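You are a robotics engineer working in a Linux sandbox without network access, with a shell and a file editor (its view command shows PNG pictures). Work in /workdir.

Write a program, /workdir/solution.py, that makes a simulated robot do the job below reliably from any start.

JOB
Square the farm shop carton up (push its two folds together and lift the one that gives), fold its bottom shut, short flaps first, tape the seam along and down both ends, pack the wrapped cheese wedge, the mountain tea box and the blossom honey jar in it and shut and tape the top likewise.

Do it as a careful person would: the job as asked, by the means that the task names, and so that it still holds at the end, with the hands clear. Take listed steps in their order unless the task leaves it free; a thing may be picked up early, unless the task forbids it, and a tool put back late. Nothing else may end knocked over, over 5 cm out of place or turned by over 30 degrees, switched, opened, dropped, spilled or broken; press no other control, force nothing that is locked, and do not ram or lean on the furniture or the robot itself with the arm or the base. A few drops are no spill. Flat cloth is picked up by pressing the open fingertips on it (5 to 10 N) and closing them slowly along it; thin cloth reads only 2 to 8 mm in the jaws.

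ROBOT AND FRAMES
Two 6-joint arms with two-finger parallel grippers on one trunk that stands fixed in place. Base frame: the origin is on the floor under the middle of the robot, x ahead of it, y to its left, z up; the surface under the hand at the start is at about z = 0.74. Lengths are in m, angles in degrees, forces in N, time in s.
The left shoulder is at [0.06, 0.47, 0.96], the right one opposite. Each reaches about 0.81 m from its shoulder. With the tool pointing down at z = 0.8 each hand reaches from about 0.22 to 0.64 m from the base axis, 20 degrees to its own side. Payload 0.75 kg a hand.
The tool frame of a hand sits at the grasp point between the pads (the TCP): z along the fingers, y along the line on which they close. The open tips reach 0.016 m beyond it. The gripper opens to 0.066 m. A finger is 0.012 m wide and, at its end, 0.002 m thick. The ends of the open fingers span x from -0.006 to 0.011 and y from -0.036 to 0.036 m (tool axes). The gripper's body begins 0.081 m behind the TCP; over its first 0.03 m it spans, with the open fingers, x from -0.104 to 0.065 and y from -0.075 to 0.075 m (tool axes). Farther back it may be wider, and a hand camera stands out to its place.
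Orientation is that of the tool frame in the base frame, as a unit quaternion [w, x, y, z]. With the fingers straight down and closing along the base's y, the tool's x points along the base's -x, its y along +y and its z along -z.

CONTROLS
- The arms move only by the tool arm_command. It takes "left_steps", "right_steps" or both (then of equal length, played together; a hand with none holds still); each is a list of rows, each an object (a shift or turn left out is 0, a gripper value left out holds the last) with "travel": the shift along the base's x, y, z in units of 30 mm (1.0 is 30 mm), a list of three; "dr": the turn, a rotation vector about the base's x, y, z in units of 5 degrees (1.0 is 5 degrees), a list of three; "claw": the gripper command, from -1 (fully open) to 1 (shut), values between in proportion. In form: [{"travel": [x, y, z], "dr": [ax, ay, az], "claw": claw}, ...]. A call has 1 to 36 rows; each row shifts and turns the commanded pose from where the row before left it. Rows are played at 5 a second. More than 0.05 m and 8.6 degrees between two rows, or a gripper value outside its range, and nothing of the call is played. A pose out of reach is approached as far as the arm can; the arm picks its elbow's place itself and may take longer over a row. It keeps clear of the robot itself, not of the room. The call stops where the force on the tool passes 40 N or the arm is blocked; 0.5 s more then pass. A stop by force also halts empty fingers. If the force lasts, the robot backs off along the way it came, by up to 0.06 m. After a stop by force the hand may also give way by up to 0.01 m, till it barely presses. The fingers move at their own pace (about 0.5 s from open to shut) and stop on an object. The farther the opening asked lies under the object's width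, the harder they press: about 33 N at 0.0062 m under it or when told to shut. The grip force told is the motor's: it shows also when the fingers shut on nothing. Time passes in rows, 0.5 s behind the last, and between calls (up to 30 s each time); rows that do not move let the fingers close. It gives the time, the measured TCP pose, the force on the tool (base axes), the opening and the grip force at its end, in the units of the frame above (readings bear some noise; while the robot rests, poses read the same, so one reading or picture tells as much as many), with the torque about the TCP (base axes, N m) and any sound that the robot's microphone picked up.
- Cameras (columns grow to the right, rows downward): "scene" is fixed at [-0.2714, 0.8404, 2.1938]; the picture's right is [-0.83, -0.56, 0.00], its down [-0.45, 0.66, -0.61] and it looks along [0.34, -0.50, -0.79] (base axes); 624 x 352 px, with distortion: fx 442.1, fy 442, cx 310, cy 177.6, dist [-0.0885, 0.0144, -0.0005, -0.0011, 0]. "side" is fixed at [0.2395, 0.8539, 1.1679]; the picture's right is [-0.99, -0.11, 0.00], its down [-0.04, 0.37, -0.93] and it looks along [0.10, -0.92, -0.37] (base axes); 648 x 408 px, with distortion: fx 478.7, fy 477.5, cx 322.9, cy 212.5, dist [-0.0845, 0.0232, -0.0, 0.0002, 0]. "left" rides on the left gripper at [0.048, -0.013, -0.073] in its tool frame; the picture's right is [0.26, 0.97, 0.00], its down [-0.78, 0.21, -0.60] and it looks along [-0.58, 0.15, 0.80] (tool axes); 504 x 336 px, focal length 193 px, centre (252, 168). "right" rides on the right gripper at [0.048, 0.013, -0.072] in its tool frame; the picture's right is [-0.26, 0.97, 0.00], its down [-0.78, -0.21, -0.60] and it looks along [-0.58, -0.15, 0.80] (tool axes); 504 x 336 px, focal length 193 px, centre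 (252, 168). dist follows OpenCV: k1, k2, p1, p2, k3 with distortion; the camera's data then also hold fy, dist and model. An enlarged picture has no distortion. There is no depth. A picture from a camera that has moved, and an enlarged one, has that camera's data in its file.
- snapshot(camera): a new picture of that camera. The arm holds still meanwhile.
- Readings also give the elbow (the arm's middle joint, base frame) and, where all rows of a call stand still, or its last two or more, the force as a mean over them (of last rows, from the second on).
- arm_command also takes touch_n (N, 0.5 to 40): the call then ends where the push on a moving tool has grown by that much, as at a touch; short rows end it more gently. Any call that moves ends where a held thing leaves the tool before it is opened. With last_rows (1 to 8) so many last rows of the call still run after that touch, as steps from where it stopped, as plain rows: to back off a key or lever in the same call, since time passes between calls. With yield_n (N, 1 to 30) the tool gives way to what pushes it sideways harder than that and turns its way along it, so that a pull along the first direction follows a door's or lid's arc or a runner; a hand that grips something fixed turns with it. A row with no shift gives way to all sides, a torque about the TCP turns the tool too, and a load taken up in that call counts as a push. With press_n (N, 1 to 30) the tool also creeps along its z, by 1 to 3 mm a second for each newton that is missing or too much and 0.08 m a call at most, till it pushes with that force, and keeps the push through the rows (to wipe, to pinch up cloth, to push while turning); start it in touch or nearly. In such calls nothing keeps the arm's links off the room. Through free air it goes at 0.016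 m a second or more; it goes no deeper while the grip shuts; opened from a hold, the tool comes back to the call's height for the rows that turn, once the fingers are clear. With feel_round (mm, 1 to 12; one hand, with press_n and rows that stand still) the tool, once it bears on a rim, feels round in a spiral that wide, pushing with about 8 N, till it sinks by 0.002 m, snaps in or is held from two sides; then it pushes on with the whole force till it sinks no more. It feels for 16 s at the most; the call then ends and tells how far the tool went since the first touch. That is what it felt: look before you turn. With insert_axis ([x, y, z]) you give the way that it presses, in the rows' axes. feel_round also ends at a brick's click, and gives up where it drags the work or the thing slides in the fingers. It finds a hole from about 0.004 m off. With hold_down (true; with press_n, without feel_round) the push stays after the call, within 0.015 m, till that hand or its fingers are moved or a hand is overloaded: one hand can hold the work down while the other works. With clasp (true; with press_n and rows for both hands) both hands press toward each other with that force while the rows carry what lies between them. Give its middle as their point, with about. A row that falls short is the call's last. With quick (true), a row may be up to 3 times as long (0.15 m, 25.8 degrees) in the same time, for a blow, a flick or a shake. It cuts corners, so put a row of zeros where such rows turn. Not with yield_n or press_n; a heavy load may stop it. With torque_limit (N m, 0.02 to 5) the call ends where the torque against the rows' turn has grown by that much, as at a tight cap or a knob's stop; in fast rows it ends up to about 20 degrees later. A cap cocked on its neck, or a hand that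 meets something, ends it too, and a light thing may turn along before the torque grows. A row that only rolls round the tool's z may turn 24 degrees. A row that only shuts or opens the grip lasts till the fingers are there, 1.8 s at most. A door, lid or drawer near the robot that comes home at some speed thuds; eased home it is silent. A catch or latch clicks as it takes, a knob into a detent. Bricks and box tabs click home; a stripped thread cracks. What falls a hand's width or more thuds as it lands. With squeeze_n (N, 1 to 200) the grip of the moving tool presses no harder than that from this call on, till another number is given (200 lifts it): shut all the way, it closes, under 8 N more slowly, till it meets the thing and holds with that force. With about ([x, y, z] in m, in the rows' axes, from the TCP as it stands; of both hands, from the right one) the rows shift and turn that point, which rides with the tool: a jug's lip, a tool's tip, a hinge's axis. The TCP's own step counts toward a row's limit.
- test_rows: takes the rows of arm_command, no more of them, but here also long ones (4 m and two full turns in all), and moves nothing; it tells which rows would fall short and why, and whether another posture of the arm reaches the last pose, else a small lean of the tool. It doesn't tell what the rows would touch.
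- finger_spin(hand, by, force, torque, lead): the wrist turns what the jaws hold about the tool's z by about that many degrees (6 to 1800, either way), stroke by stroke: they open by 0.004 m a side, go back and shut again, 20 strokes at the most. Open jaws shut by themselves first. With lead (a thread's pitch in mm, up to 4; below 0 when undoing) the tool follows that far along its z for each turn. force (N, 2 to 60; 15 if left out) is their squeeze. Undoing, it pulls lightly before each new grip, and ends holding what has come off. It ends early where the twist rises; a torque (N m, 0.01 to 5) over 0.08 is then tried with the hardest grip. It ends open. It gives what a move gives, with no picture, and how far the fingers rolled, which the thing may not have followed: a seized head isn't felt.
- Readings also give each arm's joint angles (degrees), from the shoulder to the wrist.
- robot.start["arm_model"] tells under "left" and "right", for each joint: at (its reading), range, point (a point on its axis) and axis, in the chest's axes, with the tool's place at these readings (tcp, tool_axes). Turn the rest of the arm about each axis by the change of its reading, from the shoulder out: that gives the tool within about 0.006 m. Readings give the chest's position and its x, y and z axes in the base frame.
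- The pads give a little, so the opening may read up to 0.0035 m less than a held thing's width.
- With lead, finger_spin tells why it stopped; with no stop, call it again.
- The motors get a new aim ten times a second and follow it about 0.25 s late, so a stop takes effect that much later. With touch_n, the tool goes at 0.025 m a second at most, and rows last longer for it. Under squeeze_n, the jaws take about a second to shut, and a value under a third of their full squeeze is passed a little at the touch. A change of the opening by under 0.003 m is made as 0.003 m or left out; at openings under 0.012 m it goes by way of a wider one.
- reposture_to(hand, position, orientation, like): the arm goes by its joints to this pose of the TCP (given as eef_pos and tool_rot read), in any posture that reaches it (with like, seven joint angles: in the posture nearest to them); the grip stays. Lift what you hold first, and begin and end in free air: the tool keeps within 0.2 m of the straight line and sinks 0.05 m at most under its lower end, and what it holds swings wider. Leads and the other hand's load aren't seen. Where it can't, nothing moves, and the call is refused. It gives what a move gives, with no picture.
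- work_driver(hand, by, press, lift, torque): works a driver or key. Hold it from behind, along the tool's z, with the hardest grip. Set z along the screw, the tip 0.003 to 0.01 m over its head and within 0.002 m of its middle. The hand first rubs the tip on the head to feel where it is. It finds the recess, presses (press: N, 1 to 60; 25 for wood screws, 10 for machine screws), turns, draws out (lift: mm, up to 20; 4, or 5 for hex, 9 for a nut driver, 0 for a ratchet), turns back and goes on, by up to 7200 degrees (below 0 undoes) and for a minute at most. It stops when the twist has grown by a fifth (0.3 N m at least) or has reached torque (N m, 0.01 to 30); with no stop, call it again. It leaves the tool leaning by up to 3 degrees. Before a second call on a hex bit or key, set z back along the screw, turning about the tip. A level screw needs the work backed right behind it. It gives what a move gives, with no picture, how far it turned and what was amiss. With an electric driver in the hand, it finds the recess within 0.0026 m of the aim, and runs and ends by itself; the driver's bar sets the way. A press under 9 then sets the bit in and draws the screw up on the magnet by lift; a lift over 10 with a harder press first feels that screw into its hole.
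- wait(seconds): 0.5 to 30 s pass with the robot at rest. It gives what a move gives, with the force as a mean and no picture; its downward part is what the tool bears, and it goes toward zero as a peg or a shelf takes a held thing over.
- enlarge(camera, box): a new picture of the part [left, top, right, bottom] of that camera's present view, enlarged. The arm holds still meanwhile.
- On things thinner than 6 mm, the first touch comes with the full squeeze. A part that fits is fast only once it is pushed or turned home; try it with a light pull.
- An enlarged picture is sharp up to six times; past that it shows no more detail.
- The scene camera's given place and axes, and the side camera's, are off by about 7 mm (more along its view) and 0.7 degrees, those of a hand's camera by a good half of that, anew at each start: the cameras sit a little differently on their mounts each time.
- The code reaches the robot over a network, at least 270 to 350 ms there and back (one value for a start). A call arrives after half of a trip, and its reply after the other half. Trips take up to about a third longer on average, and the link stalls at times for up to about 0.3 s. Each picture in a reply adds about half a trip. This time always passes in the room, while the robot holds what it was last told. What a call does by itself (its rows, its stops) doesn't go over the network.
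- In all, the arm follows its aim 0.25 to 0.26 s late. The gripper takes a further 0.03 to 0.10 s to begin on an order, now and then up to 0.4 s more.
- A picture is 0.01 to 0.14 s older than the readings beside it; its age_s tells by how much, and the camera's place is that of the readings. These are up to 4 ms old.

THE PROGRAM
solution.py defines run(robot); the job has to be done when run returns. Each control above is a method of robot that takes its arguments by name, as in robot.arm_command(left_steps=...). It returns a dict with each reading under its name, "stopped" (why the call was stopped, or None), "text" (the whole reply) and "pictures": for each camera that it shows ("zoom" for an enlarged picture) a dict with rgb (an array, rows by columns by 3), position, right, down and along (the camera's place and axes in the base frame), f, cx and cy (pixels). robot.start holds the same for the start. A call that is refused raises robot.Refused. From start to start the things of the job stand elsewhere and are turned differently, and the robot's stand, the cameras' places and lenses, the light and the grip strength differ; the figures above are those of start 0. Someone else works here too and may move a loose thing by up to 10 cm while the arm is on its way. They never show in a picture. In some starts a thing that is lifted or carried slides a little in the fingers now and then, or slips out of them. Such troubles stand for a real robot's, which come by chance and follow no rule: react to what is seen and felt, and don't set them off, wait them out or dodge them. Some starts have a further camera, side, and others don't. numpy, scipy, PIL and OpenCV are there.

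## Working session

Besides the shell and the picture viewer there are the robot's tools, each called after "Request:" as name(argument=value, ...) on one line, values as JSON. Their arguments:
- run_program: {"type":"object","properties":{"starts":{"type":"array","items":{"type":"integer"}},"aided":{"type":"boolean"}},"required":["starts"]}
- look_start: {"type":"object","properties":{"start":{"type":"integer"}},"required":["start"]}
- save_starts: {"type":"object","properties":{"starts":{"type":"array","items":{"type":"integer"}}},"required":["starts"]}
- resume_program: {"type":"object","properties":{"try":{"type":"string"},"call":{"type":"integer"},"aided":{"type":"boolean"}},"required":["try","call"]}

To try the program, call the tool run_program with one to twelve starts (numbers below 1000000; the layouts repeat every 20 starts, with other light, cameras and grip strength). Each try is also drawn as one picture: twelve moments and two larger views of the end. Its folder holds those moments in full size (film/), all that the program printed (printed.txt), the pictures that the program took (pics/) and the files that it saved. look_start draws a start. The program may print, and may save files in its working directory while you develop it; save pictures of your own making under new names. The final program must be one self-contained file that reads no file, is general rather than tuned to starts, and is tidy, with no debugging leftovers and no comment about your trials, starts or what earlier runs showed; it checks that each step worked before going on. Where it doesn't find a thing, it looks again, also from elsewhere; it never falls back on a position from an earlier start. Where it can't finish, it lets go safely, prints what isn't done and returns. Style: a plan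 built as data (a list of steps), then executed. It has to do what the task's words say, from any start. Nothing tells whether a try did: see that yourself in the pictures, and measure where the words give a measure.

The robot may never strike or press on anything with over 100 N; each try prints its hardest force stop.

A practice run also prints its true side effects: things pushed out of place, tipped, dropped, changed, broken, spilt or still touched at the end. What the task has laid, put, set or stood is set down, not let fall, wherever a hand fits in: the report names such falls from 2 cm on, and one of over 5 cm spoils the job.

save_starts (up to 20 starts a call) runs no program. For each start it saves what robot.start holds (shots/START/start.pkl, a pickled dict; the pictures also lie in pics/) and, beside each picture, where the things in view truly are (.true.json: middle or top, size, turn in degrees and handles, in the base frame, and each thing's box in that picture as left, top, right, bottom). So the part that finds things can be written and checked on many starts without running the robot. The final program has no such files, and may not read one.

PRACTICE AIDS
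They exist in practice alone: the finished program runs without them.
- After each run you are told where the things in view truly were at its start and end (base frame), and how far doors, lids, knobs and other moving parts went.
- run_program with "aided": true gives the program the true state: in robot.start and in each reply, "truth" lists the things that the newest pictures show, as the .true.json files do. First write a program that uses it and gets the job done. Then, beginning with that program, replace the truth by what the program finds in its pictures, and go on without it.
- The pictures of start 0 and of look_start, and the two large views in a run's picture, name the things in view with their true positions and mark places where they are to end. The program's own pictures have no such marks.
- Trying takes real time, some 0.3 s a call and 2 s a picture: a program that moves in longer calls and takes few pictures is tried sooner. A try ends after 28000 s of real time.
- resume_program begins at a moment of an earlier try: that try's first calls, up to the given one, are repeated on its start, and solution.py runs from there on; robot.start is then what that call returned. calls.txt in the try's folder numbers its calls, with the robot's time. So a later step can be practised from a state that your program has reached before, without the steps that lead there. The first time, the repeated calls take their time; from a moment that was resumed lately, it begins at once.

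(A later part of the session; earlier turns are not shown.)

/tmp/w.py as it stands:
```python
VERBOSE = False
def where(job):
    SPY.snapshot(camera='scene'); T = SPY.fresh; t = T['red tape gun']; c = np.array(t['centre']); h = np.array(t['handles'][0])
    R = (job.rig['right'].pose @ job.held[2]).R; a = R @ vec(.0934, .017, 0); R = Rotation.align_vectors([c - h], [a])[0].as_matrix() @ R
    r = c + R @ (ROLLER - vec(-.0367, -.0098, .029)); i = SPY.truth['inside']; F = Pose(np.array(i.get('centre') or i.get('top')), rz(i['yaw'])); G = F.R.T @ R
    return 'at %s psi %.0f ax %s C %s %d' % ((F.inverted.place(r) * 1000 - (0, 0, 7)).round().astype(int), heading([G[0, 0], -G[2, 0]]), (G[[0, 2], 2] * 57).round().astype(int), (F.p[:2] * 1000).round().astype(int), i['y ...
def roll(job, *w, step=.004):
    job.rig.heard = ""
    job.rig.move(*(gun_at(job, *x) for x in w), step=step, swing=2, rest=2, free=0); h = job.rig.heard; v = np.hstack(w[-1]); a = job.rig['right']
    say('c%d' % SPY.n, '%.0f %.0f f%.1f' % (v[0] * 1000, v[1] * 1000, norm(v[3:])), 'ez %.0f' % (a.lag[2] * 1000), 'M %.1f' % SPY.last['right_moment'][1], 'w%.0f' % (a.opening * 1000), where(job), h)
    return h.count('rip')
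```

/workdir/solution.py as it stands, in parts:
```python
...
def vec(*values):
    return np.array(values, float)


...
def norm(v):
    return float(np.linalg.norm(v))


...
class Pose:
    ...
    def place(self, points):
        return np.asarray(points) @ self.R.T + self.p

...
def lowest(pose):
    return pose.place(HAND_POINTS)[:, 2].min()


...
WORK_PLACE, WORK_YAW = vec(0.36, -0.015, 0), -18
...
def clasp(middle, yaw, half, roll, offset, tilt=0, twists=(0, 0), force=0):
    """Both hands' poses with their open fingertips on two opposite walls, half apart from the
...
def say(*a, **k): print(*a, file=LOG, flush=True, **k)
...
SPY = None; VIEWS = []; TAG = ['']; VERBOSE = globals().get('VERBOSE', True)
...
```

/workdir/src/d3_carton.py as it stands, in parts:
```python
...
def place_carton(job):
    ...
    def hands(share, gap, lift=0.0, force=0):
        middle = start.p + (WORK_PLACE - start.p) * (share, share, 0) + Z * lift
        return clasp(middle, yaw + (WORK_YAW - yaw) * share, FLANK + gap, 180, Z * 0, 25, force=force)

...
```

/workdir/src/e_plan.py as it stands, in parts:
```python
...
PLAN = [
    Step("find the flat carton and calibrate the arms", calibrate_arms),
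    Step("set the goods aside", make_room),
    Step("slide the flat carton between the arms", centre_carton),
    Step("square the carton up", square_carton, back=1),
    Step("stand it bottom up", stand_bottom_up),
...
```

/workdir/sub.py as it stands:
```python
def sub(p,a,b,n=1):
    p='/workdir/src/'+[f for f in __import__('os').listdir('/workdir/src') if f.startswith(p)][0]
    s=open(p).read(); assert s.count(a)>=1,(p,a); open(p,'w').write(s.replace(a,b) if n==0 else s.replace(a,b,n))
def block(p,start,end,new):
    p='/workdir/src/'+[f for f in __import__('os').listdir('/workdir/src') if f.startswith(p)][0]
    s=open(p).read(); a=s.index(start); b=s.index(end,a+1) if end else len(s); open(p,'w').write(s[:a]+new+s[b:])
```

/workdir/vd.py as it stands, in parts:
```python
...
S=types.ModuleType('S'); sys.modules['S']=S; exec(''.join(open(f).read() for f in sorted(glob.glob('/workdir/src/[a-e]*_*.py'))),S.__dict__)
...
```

```bash
cd /workdir; python3 - <<'E'
from sub import *
sub('d3',"FLANK + gap, 180, Z * 0, 25, force=force)","FLANK + gap, 180, Z * 0.005, 40, (0, 33), force)")
E
python3 - <<'E'
from vd import *
H=S.clasp(S.vec(.36,0,.7925),0,S.FLANK,180,S.Z*.005,40,(0,33))
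for s,p in H.items(): print(s,p.place(S.TIP),p.R[:,2],S.lowest(p))
E
cat > x/stray.py <<'E'
_pc = place_carton; STRAYS = {0: (.03, -.07, -20), 3: (-.02, .05, 15), 6: (.05, -.04, -15)}; NPC = [0]
def place_carton(job):
    global WORK_PLACE, WORK_YAW
    k = NPC[0]; NPC[0] += 1
    if k in STRAYS and norm(SPY.start['left_eef_pos'][:2] - vec(.3602, .2106)) < .004:
        old = WORK_PLACE, WORK_YAW; WORK_PLACE = WORK_PLACE + vec(*STRAYS[k][:2], 0); WORK_YAW += STRAYS[k][2]; say('   STRAY', k)
        try: _pc(job)
        finally: WORK_PLACE, WORK_YAW = old
        say('   BACK')
    _pc(job)
for _s in PLAN:
    if _s.action is _pc: _s.action = place_carton
E
python3 build.py; python3 dry2.py 0 6 13 2>&1 | grep -v "gap 0.027\|^The carton is\|^calls\|^Not done\|^Could" | cut -c1-200 | head; python3 build.py x/w.py x/stray.py; sed -n '/^def run(robot)/,$p' src/e_plan.py | head -5; grep -n "^_pc\|^def run" solution.py
```

```text
left [0.36  0.082 0.783] [-0.    -0.766 -0.643] 0.7790735111256912
right [ 0.358 -0.082  0.784] [-0.35   0.766 -0.539] 0.7613705855644718
0 cpu 7 clock 1288
6 cpu 7 clock 1276
13 cpu 7 clock 1314
   == 2 slide the flat ca !!! c74 ['right q5=10']
   == 2 slide the flat ca !!! c75 ['right q5=10']
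def run(robot):
    job, number, failures = Job(robot), 0, [0] * len(PLAN)
    while number < len(PLAN):
        step = PLAN[number]
        try:
1974:def run(robot):
2096:def run(robot):
2152:_pc = place_carton; STRAYS = {0: (.03, -.07, -20), 3: (-.02, .05, 15), 6: (.05, -.04, -15)}; NPC = [0]
```

```bash
cd /workdir; ls; ls src x; wc -l src/*.py solution.py
```

```text
build.py
cal1.py
cal2.py
clr.py
dev.py
dry.py
dry2.py
grid.py
kp.py
lg.sh
lst.py
lst2.py
mk.py
mos.py
pics
plot.py
reach.py
runs
shots
solution.py
src
st.sh
start0
sub.py
t1.py
t10.py
t11.py
t12.py
t13.py
t14.py
t15.py
t16.py
t17.py
t18.py
t19.py
t2.py
t20.py
t21.py
t22.py
t23.py
t24.py
t25.py
t26.py
t27.py
t28.py
t29.py
t3.py
t30.py
t31.py
t32.py
t33.py
t34.py
t4.py
t5.py
t6.py
t7.py
t8.py
t9.py
tl.sh
tp.sh
v
vd.py
x
src:
a_geom.py
b_arms.py
c_vision.py
d1_find.py
d2_goods.py
d3_carton.py
d4_flaps.py
d5_tape.py
e_plan.py
z_dev.py

x:
cut.py
d5_old.py
e1.py
e10.py
e11.py
e12.py
e13.py
e14.py
e15.py
e16.py
e17.py
e18.py
e19.py
e2.py
e20.py
e21.py
e22.py
e23.py
e24.py
e25.py
e26.py
e27.py
e28.py
e29.py
e3.py
e30.py
e31.py
e32.py
e33.py
e34.py
e35.py
e4.py
e5.py
e6.py
e7.py
e8.py
e9.py
ed1.py
ed2.py
ed3.py
ed4.py
ed5.py
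kin.py
lib.py
mot.py
s1.py
shot.py
sq.py
stray.py
w.py
walls.py
   210 src/a_geom.py
   214 src/b_arms.py
   378 src/c_vision.py
   151 src/d1_find.py
   248 src/d2_goods.py
   218 src/d3_carton.py
   186 src/d4_flaps.py
   306 src/d5_tape.py
    85 src/e_plan.py
   133 src/z_dev.py
  2163 solution.py
  4292 total
```

Request:
run_program(starts=[0,4,6,7,11,12], aided=true)

```text
start 0: the program ran to its end; ended at 1711 s after 627 calls; force stops 1, the hardest at 40 N; side effects: none; picture: runs/086_start0/film.png
truly, at the start (base frame, m): farm shop carton middle [0.41, -0.09, 0.742], turned -112.0 degrees; wrapped cheese wedge middle [0.308, 0.318, 0.76], turned -118.0 degrees; farm shop carton inside top [0.369, -0.073, 0.818], turned -112.0 degrees; mountain tea box middle [0.448, 0.152, 0.76], turned 60.0 degrees; blossom honey jar middle [0.26, 0.132, 0.771], turned -87.0 degrees; farm shop carton back bottom flap middle [0.272, -0.195, 0.751], turned to 0.0 degrees (shut 90.0, open 0.0); farm shop carton front bottom flap middle [0.328, -0.056, 0.742], turned to 0.0 degrees (shut 90.0, open 0.0); farm shop carton back wall middle [0.354, -0.229, 0.751], turned to 178.0 degrees (shut 90.0, open 0.0); farm shop carton left bottom flap middle [0.345, -0.025, 0.748], turned to 0.0 degrees (shut 90.0, open 0.0); farm shop carton left wall middle [0.423, -0.057, 0.748], turned to 2.0 degrees (shut 90.0, open 0.0); farm shop carton back top flap middle [0.436, -0.262, 0.751], turned to 0.0 degrees (shut 90.0, open 0.0); farm shop carton front top flap middle [0.493, -0.123, 0.742], turned to 0.0 degrees (shut 90.0, open 0.0); farm shop carton left top flap middle [0.502, -0.089, 0.748], turned to 0.0 degrees (shut 90.0, open 0.0); leaflet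 middle [0.66, -0.177, 0.873], turned -91.0 degrees; red tape gun middle [0.365, -0.506, 0.769], turned 28.0 degrees
truly, at the end (base frame, m): farm shop carton middle [0.357, -0.093, 0.792], turned 166.0 degrees; wrapped cheese wedge middle [0.434, -0.037, 0.767], turned -100.0 degrees; farm shop carton inside top [0.375, -0.019, 0.748], turned 166.0 degrees; mountain tea box middle [0.308, -0.003, 0.767], turned -105.0 degrees; blossom honey jar middle [0.374, -0.021, 0.775], turned -69.0 degrees; red tape gun middle [0.361, -0.506, 0.769], turned 26.0 degrees; farm shop carton front top flap middle [0.366, -0.056, 0.843], turned to 90.2 degrees (shut 90.0, open 0.0)
truly, parts that move: farm shop carton back bottom flap turns from 90 (shut) to 0 (open) degrees: 0 at the start, 0 to 90.1 on the way, 90 at the end; farm shop carton front bottom flap turns from 90 (shut) to 0 (open) degrees: 0 at the start, -0.6 to 90.4 on the way, 90 at the end; farm shop carton back wall turns from 90 (shut) to 0 (open) degrees: 178 at the start, 45 to 178 on the way, 87.6 at the end; farm shop carton left bottom flap turns from 90 (shut) to 0 (open) degrees: 0 at the start, 0 to 157 on the way, 89.7 at the end; farm shop carton left wall turns from 90 (shut) to 0 (open) degrees: 2 at the start, 2 to 135 on the way, 92.4 at the end; farm shop carton back top flap turns from 90 (shut) to 0 (open) degrees: 0 at the start, -66.1 to 90.3 on the way, 90.3 at the end; farm shop carton front top flap turns from 90 (shut) to 0 (open) degrees: 0 at the start, -63.4 to 90.3 on the way, 90.2 at the end; farm shop carton left top flap turns from 90 (shut) to 0 (open) degrees: 0 at the start, 0 to 132.1 on the way, 90 at the end
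Could not have the carton at the work place: an arm was stopped on its way.
Could not fold the top's short flaps: the carton could not be brought back to the work place.
The carton is packed and taped.
calls 627

start 4: the program ran to its end; ended at 1908 s after 725 calls; force stops 0; side effects: none; picture: runs/086_start4/film.png
truly, at the start (base frame, m): farm shop carton middle [0.299, -0.181, 0.742], turned -84.0 degrees; wrapped cheese wedge middle [0.395, 0.15, 0.76], turned 57.0 degrees; farm shop carton inside top [0.254, -0.186, 0.818], turned -84.0 degrees; mountain tea box middle [0.557, -0.071, 0.76], turned -159.0 degrees; blossom honey jar middle [0.281, 0.178, 0.771], turned -70.0 degrees; farm shop carton back wall middle [0.316, -0.33, 0.751], turned to 178.0 degrees (shut 90.0, open 0.0); farm shop carton back top flap middle [0.404, -0.32, 0.751], turned to 0.0 degrees (shut 90.0, open 0.0); farm shop carton left wall middle [0.295, -0.147, 0.748], turned to 2.0 degrees (shut 90.0, open 0.0); farm shop carton front top flap middle [0.387, -0.171, 0.742], turned to 0.0 degrees (shut 90.0, open 0.0); farm shop carton left top flap middle [0.379, -0.137, 0.748], turned to 0.0 degrees (shut 90.0, open 0.0); farm shop carton right wall middle [0.32, -0.365, 0.744], turned to 2.0 degrees (shut 90.0, open 0.0); farm shop carton right top flap middle [0.404, -0.356, 0.744], turned to -0.0 degrees (shut 90.0, open 0.0); farm shop carton back bottom flap middle [0.227, -0.34, 0.751], turned to 0.0 degrees (shut 90.0, open 0.0); farm shop carton left bottom flap middle [0.21, -0.156, 0.748], turned to 0.0 degrees (shut 90.0, open 0.0); farm shop carton front bottom flap middle [0.21, -0.191, 0.742], turned to 0.0 degrees (shut 90.0, open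 0.0); farm shop carton right bottom flap middle [0.235, -0.375, 0.744], turned to -0.0 degrees (shut 90.0, open 0.0)
truly, at the end (base frame, m): farm shop carton middle [0.297, -0.078, 0.792], turned 162.0 degrees; wrapped cheese wedge middle [0.378, -0.035, 0.767], turned -104.0 degrees; farm shop carton inside top [0.321, -0.005, 0.748], turned 162.0 degrees; mountain tea box middle [0.255, 0.011, 0.767], turned 75.0 degrees; blossom honey jar middle [0.32, -0.012, 0.774], turned -90.0 degrees; farm shop carton back top flap middle [0.339, 0.029, 0.843], turned to 90.0 degrees (shut 90.0, open 0.0); farm shop carton right top flap middle [0.254, 0.015, 0.839], turned to 89.7 degrees (shut 90.0, open 0.0); farm shop carton front top flap middle [0.309, -0.042, 0.843], turned to 90.0 degrees (shut 90.0, open 0.0); farm shop carton left top flap middle [0.395, -0.028, 0.839], turned to 89.7 degrees (shut 90.0, open 0.0); farm shop carton back wall middle [0.351, 0.066, 0.792], turned to 87.7 degrees (shut 90.0, open 0.0); farm shop carton right wall middle [0.218, 0.029, 0.792], turned to 92.3 degrees (shut 90.0, open 0.0); farm shop carton left wall middle [0.43, -0.041, 0.792], turned to 92.3 degrees (shut 90.0, open 0.0); farm shop carton back bottom flap middle [0.339, 0.029, 0.742], turned to 90.0 degrees (shut 90.0, open 0.0); farm shop carton front bottom flap middle [0.309, -0.042, 0.742], turned to 90.0 degrees (shut 90.0, open 0.0); farm shop carton left bottom flap middle [0.395, -0.028, 0.745], turned to 89.7 degrees (shut 90.0, open 0.0)
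truly, parts that move: farm shop carton back wall turns from 90 (shut) to 0 (open) degrees: 178 at the start, 45 to 178 on the way, 87.7 at the end; farm shop carton back top flap turns from 90 (shut) to 0 (open) degrees: 0 at the start, -67.7 to 90.2 on the way, 90 at the end; farm shop carton left wall turns from 90 (shut) to 0 (open) degrees: 2 at the start, 2 to 135 on the way, 92.3 at the end; farm shop carton front top flap turns from 90 (shut) to 0 (open) degrees: 0 at the start, -62.2 to 90.3 on the way, 90 at the end; farm shop carton left top flap turns from 90 (shut) to 0 (open) degrees: 0 at the start, 0 to 131.9 on the way, 89.7 at the end; farm shop carton right wall turns from 90 (shut) to 0 (open) degrees: 2 at the start, 2 to 135 on the way, 92.3 at the end; farm shop carton right top flap turns from 90 (shut) to 0 (open) degrees: -0 at the start, -0 to 132.4 on the way, 89.7 at the end; farm shop carton back bottom flap turns from 90 (shut) to 0 (open) degrees: 0 at the start, 0 to 90.5 on the way, 90 at the end
Could not fold the top's long flaps: an arm was stopped on its way.
Could not tape the top's far end: the roller would not stay on the carton.
Could not have the carton at the work place: the carton could not be brought back to the work place.
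Could not clear the hands and look again: an arm was stopped on its way.
Could not clear the hands and look again: a move leads out of the arms' reach.
Could not clear the hands and look again: a move leads out of the arms' reach.
Could not have the carton at the work place: the carton could not be brought back to the work place.
Could not have the carton at the work place: the carton could not be brought back to the work place.
Not done: have the carton at the work place; fold the top's long flaps; take the tape gun; tape the top's far end; tape the top's seam and near end; put the tape gun back; check the tape gun's place; check the top's tape.
calls 725

start 6: the program ran to its end; ended at 1440 s after 563 calls; force stops 0; side effects: none; picture: runs/086_start6/film.png
truly, at the start (base frame, m): farm shop carton middle [0.48, -0.076, 0.742], turned -110.0 degrees; wrapped cheese wedge middle [0.348, 0.385, 0.76], turned 157.0 degrees; farm shop carton inside top [0.439, -0.061, 0.818], turned -110.0 degrees; mountain tea box middle [0.502, 0.229, 0.76], turned 86.0 degrees; blossom honey jar middle [0.304, 0.189, 0.771], turned 35.0 degrees; farm shop carton front bottom flap middle [0.397, -0.046, 0.742], turned to 0.0 degrees (shut 90.0, open 0.0); farm shop carton left bottom flap middle [0.413, -0.014, 0.748], turned to 0.0 degrees (shut 90.0, open 0.0); farm shop carton back bottom flap middle [0.346, -0.187, 0.751], turned to 0.0 degrees (shut 90.0, open 0.0); farm shop carton left wall middle [0.492, -0.043, 0.748], turned to 2.0 degrees (shut 90.0, open 0.0); farm shop carton right bottom flap middle [0.338, -0.221, 0.744], turned to -0.0 degrees (shut 90.0, open 0.0); farm shop carton back wall middle [0.429, -0.217, 0.751], turned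 to 178.0 degrees (shut 90.0, open 0.0); farm shop carton right wall middle [0.417, -0.25, 0.744], turned to 2.0 degrees (shut 90.0, open 0.0); farm shop carton left top flap middle [0.572, -0.072, 0.748], turned to 0.0 degrees (shut 90.0, open 0.0); farm shop carton front top flap middle [0.564, -0.106, 0.742], turned to 0.0 degrees (shut 90.0, open 0.0); farm shop carton back top flap middle [0.513, -0.247, 0.751], turned to 0.0 degrees (shut 90.0, open 0.0); red tape gun middle [0.346, -0.431, 0.769], turned 15.0 degrees
truly, at the end (base frame, m): farm shop carton middle [0.35, -0.094, 0.792], turned 168.0 degrees; wrapped cheese wedge middle [0.425, -0.038, 0.767], turned 77.0 degrees; farm shop carton inside top [0.367, -0.019, 0.748], turned 168.0 degrees; mountain tea box middle [0.305, -0.01, 0.767], turned 78.0 degrees; blossom honey jar middle [0.368, -0.026, 0.775], turned -37.0 degrees; red tape gun middle [0.348, -0.421, 0.769], turned 20.0 degrees; farm shop carton front top flap middle [0.358, -0.056, 0.843], turned to 90.3 degrees (shut 90.0, open 0.0)
truly, parts that move: farm shop carton front bottom flap turns from 90 (shut) to 0 (open) degrees: 0 at the start, -0.5 to 90.4 on the way, 90 at the end; farm shop carton left bottom flap turns from 90 (shut) to 0 (open) degrees: 0 at the start, 0 to 151.5 on the way, 89.7 at the end; farm shop carton back bottom flap turns from 90 (shut) to 0 (open) degrees: 0 at the start, 0 to 90.4 on the way, 90 at the end; farm shop carton left wall turns from 90 (shut) to 0 (open) degrees: 2 at the start, 2 to 135 on the way, 92.3 at the end; farm shop carton right bottom flap turns from 90 (shut) to 0 (open) degrees: -0 at the start, -0 to 154.7 on the way, 89.7 at the end; farm shop carton back wall turns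 from 90 (shut) to 0 (open) degrees: 178 at the start, 45 to 178 on the way, 87.7 at the end; farm shop carton right wall turns from 90 (shut) to 0 (open) degrees: 2 at the start, 2 to 135 on the way, 92.3 at the end; farm shop carton left top flap turns from 90 (shut) to 0 (open) degrees: 0 at the start, 0 to 132 on the way, 90 at the end
The carton is packed and taped.
calls 563

start 7: the program ran to its end; ended at 1636 s after 623 calls; force stops 0; side effects: none; picture: runs/086_start7/film.png
truly, at the start (base frame, m): farm shop carton middle [0.375, -0.125, 0.742], turned -90.0 degrees; wrapped cheese wedge middle [0.433, 0.128, 0.76], turned 156.0 degrees; farm shop carton inside top [0.33, -0.125, 0.818], turned -90.0 degrees; mountain tea box middle [0.33, 0.269, 0.76], turned 179.0 degrees; blossom honey jar middle [0.332, 0.026, 0.771], turned 93.0 degrees; farm shop carton left bottom flap middle [0.29, -0.09, 0.748], turned to 0.0 degrees (shut 90.0, open 0.0); farm shop carton front bottom flap middle [0.286, -0.125, 0.742], turned to 0.0 degrees (shut 90.0, open 0.0); farm shop carton left wall middle [0.375, -0.09, 0.748], turned to 2.0 degrees (shut 90.0, open 0.0); farm shop carton back bottom flap middle [0.286, -0.275, 0.751], turned to 0.0 degrees (shut 90.0, open 0.0); farm shop carton back wall middle [0.375, -0.275, 0.751], turned to 178.0 degrees (shut 90.0, open 0.0); farm shop carton right bottom flap middle [0.29, -0.31, 0.744], turned to -0.0 degrees (shut 90.0, open 0.0); farm shop carton right wall middle [0.375, -0.31, 0.744], turned to 2.0 degrees (shut 90.0, open 0.0); farm shop carton left top flap middle [0.46, -0.09, 0.748], turned to 0.0 degrees (shut 90.0, open 0.0); farm shop carton front top flap middle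 [0.464, -0.125, 0.742], turned to 0.0 degrees (shut 90.0, open 0.0); farm shop carton back top flap middle [0.464, -0.275, 0.751], turned to 0.0 degrees (shut 90.0, open 0.0); farm shop carton right top flap middle [0.46, -0.31, 0.744], turned to -0.0 degrees (shut 90.0, open 0.0)
truly, at the end (base frame, m): farm shop carton middle [0.353, -0.095, 0.792], turned 173.0 degrees; wrapped cheese wedge middle [0.431, -0.036, 0.767], turned -93.0 degrees; mountain tea box middle [0.298, -0.012, 0.767], turned 87.0 degrees; blossom honey jar middle [0.364, -0.023, 0.775], turned 83.0 degrees; red tape gun middle [0.394, -0.537, 0.769], turned 9.0 degrees; farm shop carton front top flap middle [0.358, -0.058, 0.843], turned to 90.3 degrees (shut 90.0, open 0.0)
truly, parts that move: farm shop carton left bottom flap turns from 90 (shut) to 0 (open) degrees: 0 at the start, 0 to 156 on the way, 89.7 at the end; farm shop carton front bottom flap turns from 90 (shut) to 0 (open) degrees: 0 at the start, -0.5 to 90.4 on the way, 90 at the end; farm shop carton left wall turns from 90 (shut) to 0 (open) degrees: 2 at the start, 2 to 135 on the way, 92.1 at the end; farm shop carton back bottom flap turns from 90 (shut) to 0 (open) degrees: 0 at the start, 0 to 90.5 on the way, 90 at the end; farm shop carton back wall turns from 90 (shut) to 0 (open) degrees: 178 at the start, 45 to 178 on the way, 87.9 at the end; farm shop carton right bottom flap turns from 90 (shut) to 0 (open) degrees: -0 at the start, -0 to 153.5 on the way, 89.7 at the end; farm shop carton right wall turns from 90 (shut) to 0 (open) degrees: 2 at the start, 2 to 135 on the way, 92.1 at the end; farm shop carton left top flap turns from 90 (shut) to 0 (open) degrees: 0 at the start, 0 to 132 on the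 way, 90 at the end
Could not fold the top's long flaps: an arm was stopped on its way.
The carton is packed and taped.
calls 623

start 11: the program ran to its end; ended at 1611 s after 675 calls; force stops 0; side effects: none; picture: runs/086_start11/film.png
truly, at the start (base frame, m): farm shop carton middle [0.333, -0.182, 0.742], turned -89.0 degrees; wrapped cheese wedge middle [0.319, 0.059, 0.76], turned 24.0 degrees; farm shop carton inside top [0.288, -0.182, 0.818], turned -89.0 degrees; mountain tea box middle [0.519, 0.161, 0.76], turned -149.0 degrees; blossom honey jar middle [0.445, 0.037, 0.771], turned 46.0 degrees; farm shop carton back top flap middle [0.423, -0.331, 0.751], turned to 0.0 degrees (shut 90.0, open 0.0); farm shop carton back wall middle [0.334, -0.332, 0.751], turned to 178.0 degrees (shut 90.0, open 0.0); farm shop carton back bottom flap middle [0.245, -0.333, 0.751], turned to 0.0 degrees (shut 90.0, open 0.0); farm shop carton front top flap middle [0.422, -0.181, 0.742], turned to 0.0 degrees (shut 90.0, open 0.0); farm shop carton left top flap middle [0.417, -0.146, 0.748], turned to 0.0 degrees (shut 90.0, open 0.0); farm shop carton left wall middle [0.332, -0.147, 0.748], turned to 2.0 degrees (shut 90.0, open 0.0); farm shop carton front bottom flap middle [0.244, -0.183, 0.742], turned to 0.0 degrees (shut 90.0, open 0.0); farm shop carton left bottom flap middle [0.247, -0.147, 0.748], turned to 0.0 degrees (shut 90.0, open 0.0); leaflet middle [0.749, -0.212, 0.873], turned -107.0 degrees; red tape gun middle [0.574, -0.607, 0.769], turned 18.0 degrees
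truly, at the end (base frame, m): farm shop carton middle [0.312, -0.079, 0.866], turned -18.0 degrees; wrapped cheese wedge middle [0.598, 0.277, 0.76], turned 149.0 degrees; farm shop carton inside top [0.336, -0.006, 0.911], turned -18.0 degrees; mountain tea box middle [0.58, 0.17, 0.76], turned 150.0 degrees; blossom honey jar middle [0.251, 0.22, 0.771], turned 45.0 degrees; farm shop carton back bottom flap middle [0.342, 0.032, 0.917], turned to 90.4 degrees (shut 90.0, open 0.0); farm shop carton left bottom flap middle [0.263, 0.019, 0.91], turned to 95.5 degrees (shut 90.0, open 0.0); farm shop carton front bottom flap middle [0.324, -0.043, 0.917], turned to 89.9 degrees (shut 90.0, open 0.0); farm shop carton back wall middle [0.354, 0.069, 0.866], turned to 87.6 degrees (shut 90.0, open 0.0); farm shop carton right bottom flap middle [0.403, -0.03, 0.912], turned to 91.4 degrees (shut 90.0, open 0.0); farm shop carton left wall middle [0.227, 0.03, 0.866], turned to 92.4 degrees (shut 90.0, open 0.0); farm shop carton right wall middle [0.439, -0.04, 0.866], turned to 92.4 degrees (shut 90.0, open 0.0); farm shop carton back top flap middle [0.354, 0.068, 0.778], turned to 0.9 degrees (shut 90.0, open 0.0); farm shop carton front top flap middle [0.312, -0.079, 0.778], turned to -0.4 degrees (shut 90.0, open 0.0); farm shop carton left top flap middle [0.227, 0.03, 0.782], turned to -0.0 degrees (shut 90.0, open 0.0); farm shop carton right top flap middle [0.439, -0.04, 0.782], turned to 0.0 degrees (shut 90.0, open 0.0)
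truly, parts that move: farm shop carton back top flap turns from 90 (shut) to 0 (open) degrees: 0 at the start, -2.1 to 2.7 on the way, 0.9 at the end; farm shop carton back wall turns from 90 (shut) to 0 (open) degrees: 178 at the start, 45 to 178 on the way, 87.6 at the end; farm shop carton back bottom flap turns from 90 (shut) to 0 (open) degrees: 0 at the start, 0 to 90.5 on the way, 90.4 at the end; farm shop carton front top flap turns from 90 (shut) to 0 (open) degrees: 0 at the start, -0.7 to 4.2 on the way, -0.4 at the end; farm shop carton left top flap turns from 90 (shut) to 0 (open) degrees: 0 at the start, 0 to 0 on the way, -0 at the end; farm shop carton left wall turns from 90 (shut) to 0 (open) degrees: 2 at the start, 2 to 135 on the way, 92.4 at the end; farm shop carton front bottom flap turns from 90 (shut) to 0 (open) degrees: 0 at the start, -0.8 to 90.4 on the way, 89.9 at the end; farm shop carton left bottom flap turns from 90 (shut) to 0 (open) degrees: 0 at the start, 0 to 157.1 on the way, 95.5 at the end
Could not check the bottom's tape: the tape has a gap at the far end.
Could not tape the bottom's seam and near end: the tape would not stick.
Could not have the carton at the work place: the carton could not be brought back to the work place.
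Could not have the carton at the work place: the carton could not be brought back to the work place.
Could not have the carton at the work place: the carton could not be brought back to the work place.
Not done: have the carton at the work place; fold the bottom's long flaps; take the tape gun; tape the bottom's far end; tape the bottom's seam and near end; put the tape gun back; check the tape gun's place; check the bottom's tape; turn the carton upright; spread the top's long flaps; pack the cheese wedge; pack the tea box; pack the honey jar; fold the top's short flaps; have the carton at the work place; fold the top's long flaps; take the tape gun; tape the top's far end; tape the top's seam and near end; put the tape gun back; check the tape gun's place; check the top's tape.
calls 675

start 12: the program ran to its end; ended at 1448 s after 548 calls; force stops 0; side effects: none; picture: runs/086_start12/film.png
truly, at the start (base frame, m): farm shop carton middle [0.326, -0.155, 0.742], turned -70.0 degrees; wrapped cheese wedge middle [0.578, 0.137, 0.76], turned -60.0 degrees; farm shop carton inside top [0.284, -0.17, 0.818], turned -70.0 degrees; mountain tea box middle [0.461, 0.072, 0.76], turned -114.0 degrees; blossom honey jar middle [0.291, 0.072, 0.771], turned 18.0 degrees; farm shop carton left top flap middle [0.393, -0.092, 0.748], turned to 0.0 degrees (shut 90.0, open 0.0); farm shop carton back wall middle [0.377, -0.295, 0.751], turned to 178.0 degrees (shut 90.0, open 0.0); farm shop carton left wall middle [0.313, -0.122, 0.748], turned to 2.0 degrees (shut 90.0, open 0.0); farm shop carton back bottom flap middle [0.294, -0.326, 0.751], turned to 0.0 degrees (shut 90.0, open 0.0); farm shop carton back top flap middle [0.461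, -0.264, 0.751], turned to 0.0 degrees (shut 90.0, open 0.0); farm shop carton right wall middle [0.39, -0.328, 0.744], turned to 2.0 degrees (shut 90.0, open 0.0); farm shop carton front bottom flap middle [0.242, -0.185, 0.742], turned to 0.0 degrees (shut 90.0, open 0.0); farm shop carton front top flap middle [0.409, -0.124, 0.742], turned to 0.0 degrees (shut 90.0, open 0.0); farm shop carton left bottom flap middle [0.234, -0.151, 0.748], turned to 0.0 degrees (shut 90.0, open 0.0); farm shop carton right bottom flap middle [0.31, -0.358, 0.744], turned to -0.0 degrees (shut 90.0, open 0.0); farm shop carton right top flap middle [0.469, -0.299, 0.744], turned to -0.0 degrees (shut 90.0, open 0.0)
truly, at the end (base frame, m): farm shop carton middle [0.336, -0.089, 0.792], turned 168.0 degrees; wrapped cheese wedge middle [0.416, -0.034, 0.767], turned -98.0 degrees; farm shop carton inside top [0.352, -0.014, 0.748], turned 168.0 degrees; mountain tea box middle [0.288, -0.003, 0.767], turned 82.0 degrees; blossom honey jar middle [0.351, -0.022, 0.775], turned 5.0 degrees; red tape gun middle [0.478, -0.533, 0.769], turned 8.0 degrees; farm shop carton front top flap middle [0.344, -0.052, 0.843], turned to 90.3 degrees (shut 90.0, open 0.0)
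truly, parts that move: farm shop carton left top flap turns from 90 (shut) to 0 (open) degrees: 0 at the start, 0 to 131.9 on the way, 90 at the end; farm shop carton back wall turns from 90 (shut) to 0 (open) degrees: 178 at the start, 45 to 178 on the way, 88.1 at the end; farm shop carton left wall turns from 90 (shut) to 0 (open) degrees: 2 at the start, 2 to 135 on the way, 91.9 at the end; farm shop carton back bottom flap turns from 90 (shut) to 0 (open) degrees: 0 at the start, 0 to 90.5 on the way, 90 at the end; farm shop carton back top flap turns from 90 (shut) to 0 (open) degrees: 0 at the start, -67.6 to 90.3 on the way, 90.3 at the end; farm shop carton right wall turns from 90 (shut) to 0 (open) degrees: 2 at the start, 2 to 135 on the way, 91.9 at the end; farm shop carton front bottom flap turns from 90 (shut) to 0 (open) degrees: 0 at the start, -0.8 to 90.4 on the way, 90 at the end; farm shop carton front top flap turns from 90 (shut) to 0 (open) degrees: 0 at the start, -62.8 to 90.3 on the way, 90.3 at the end
Could not fold the top's long flaps: an arm was stopped on its way.
The carton is packed and taped.
calls 548
```

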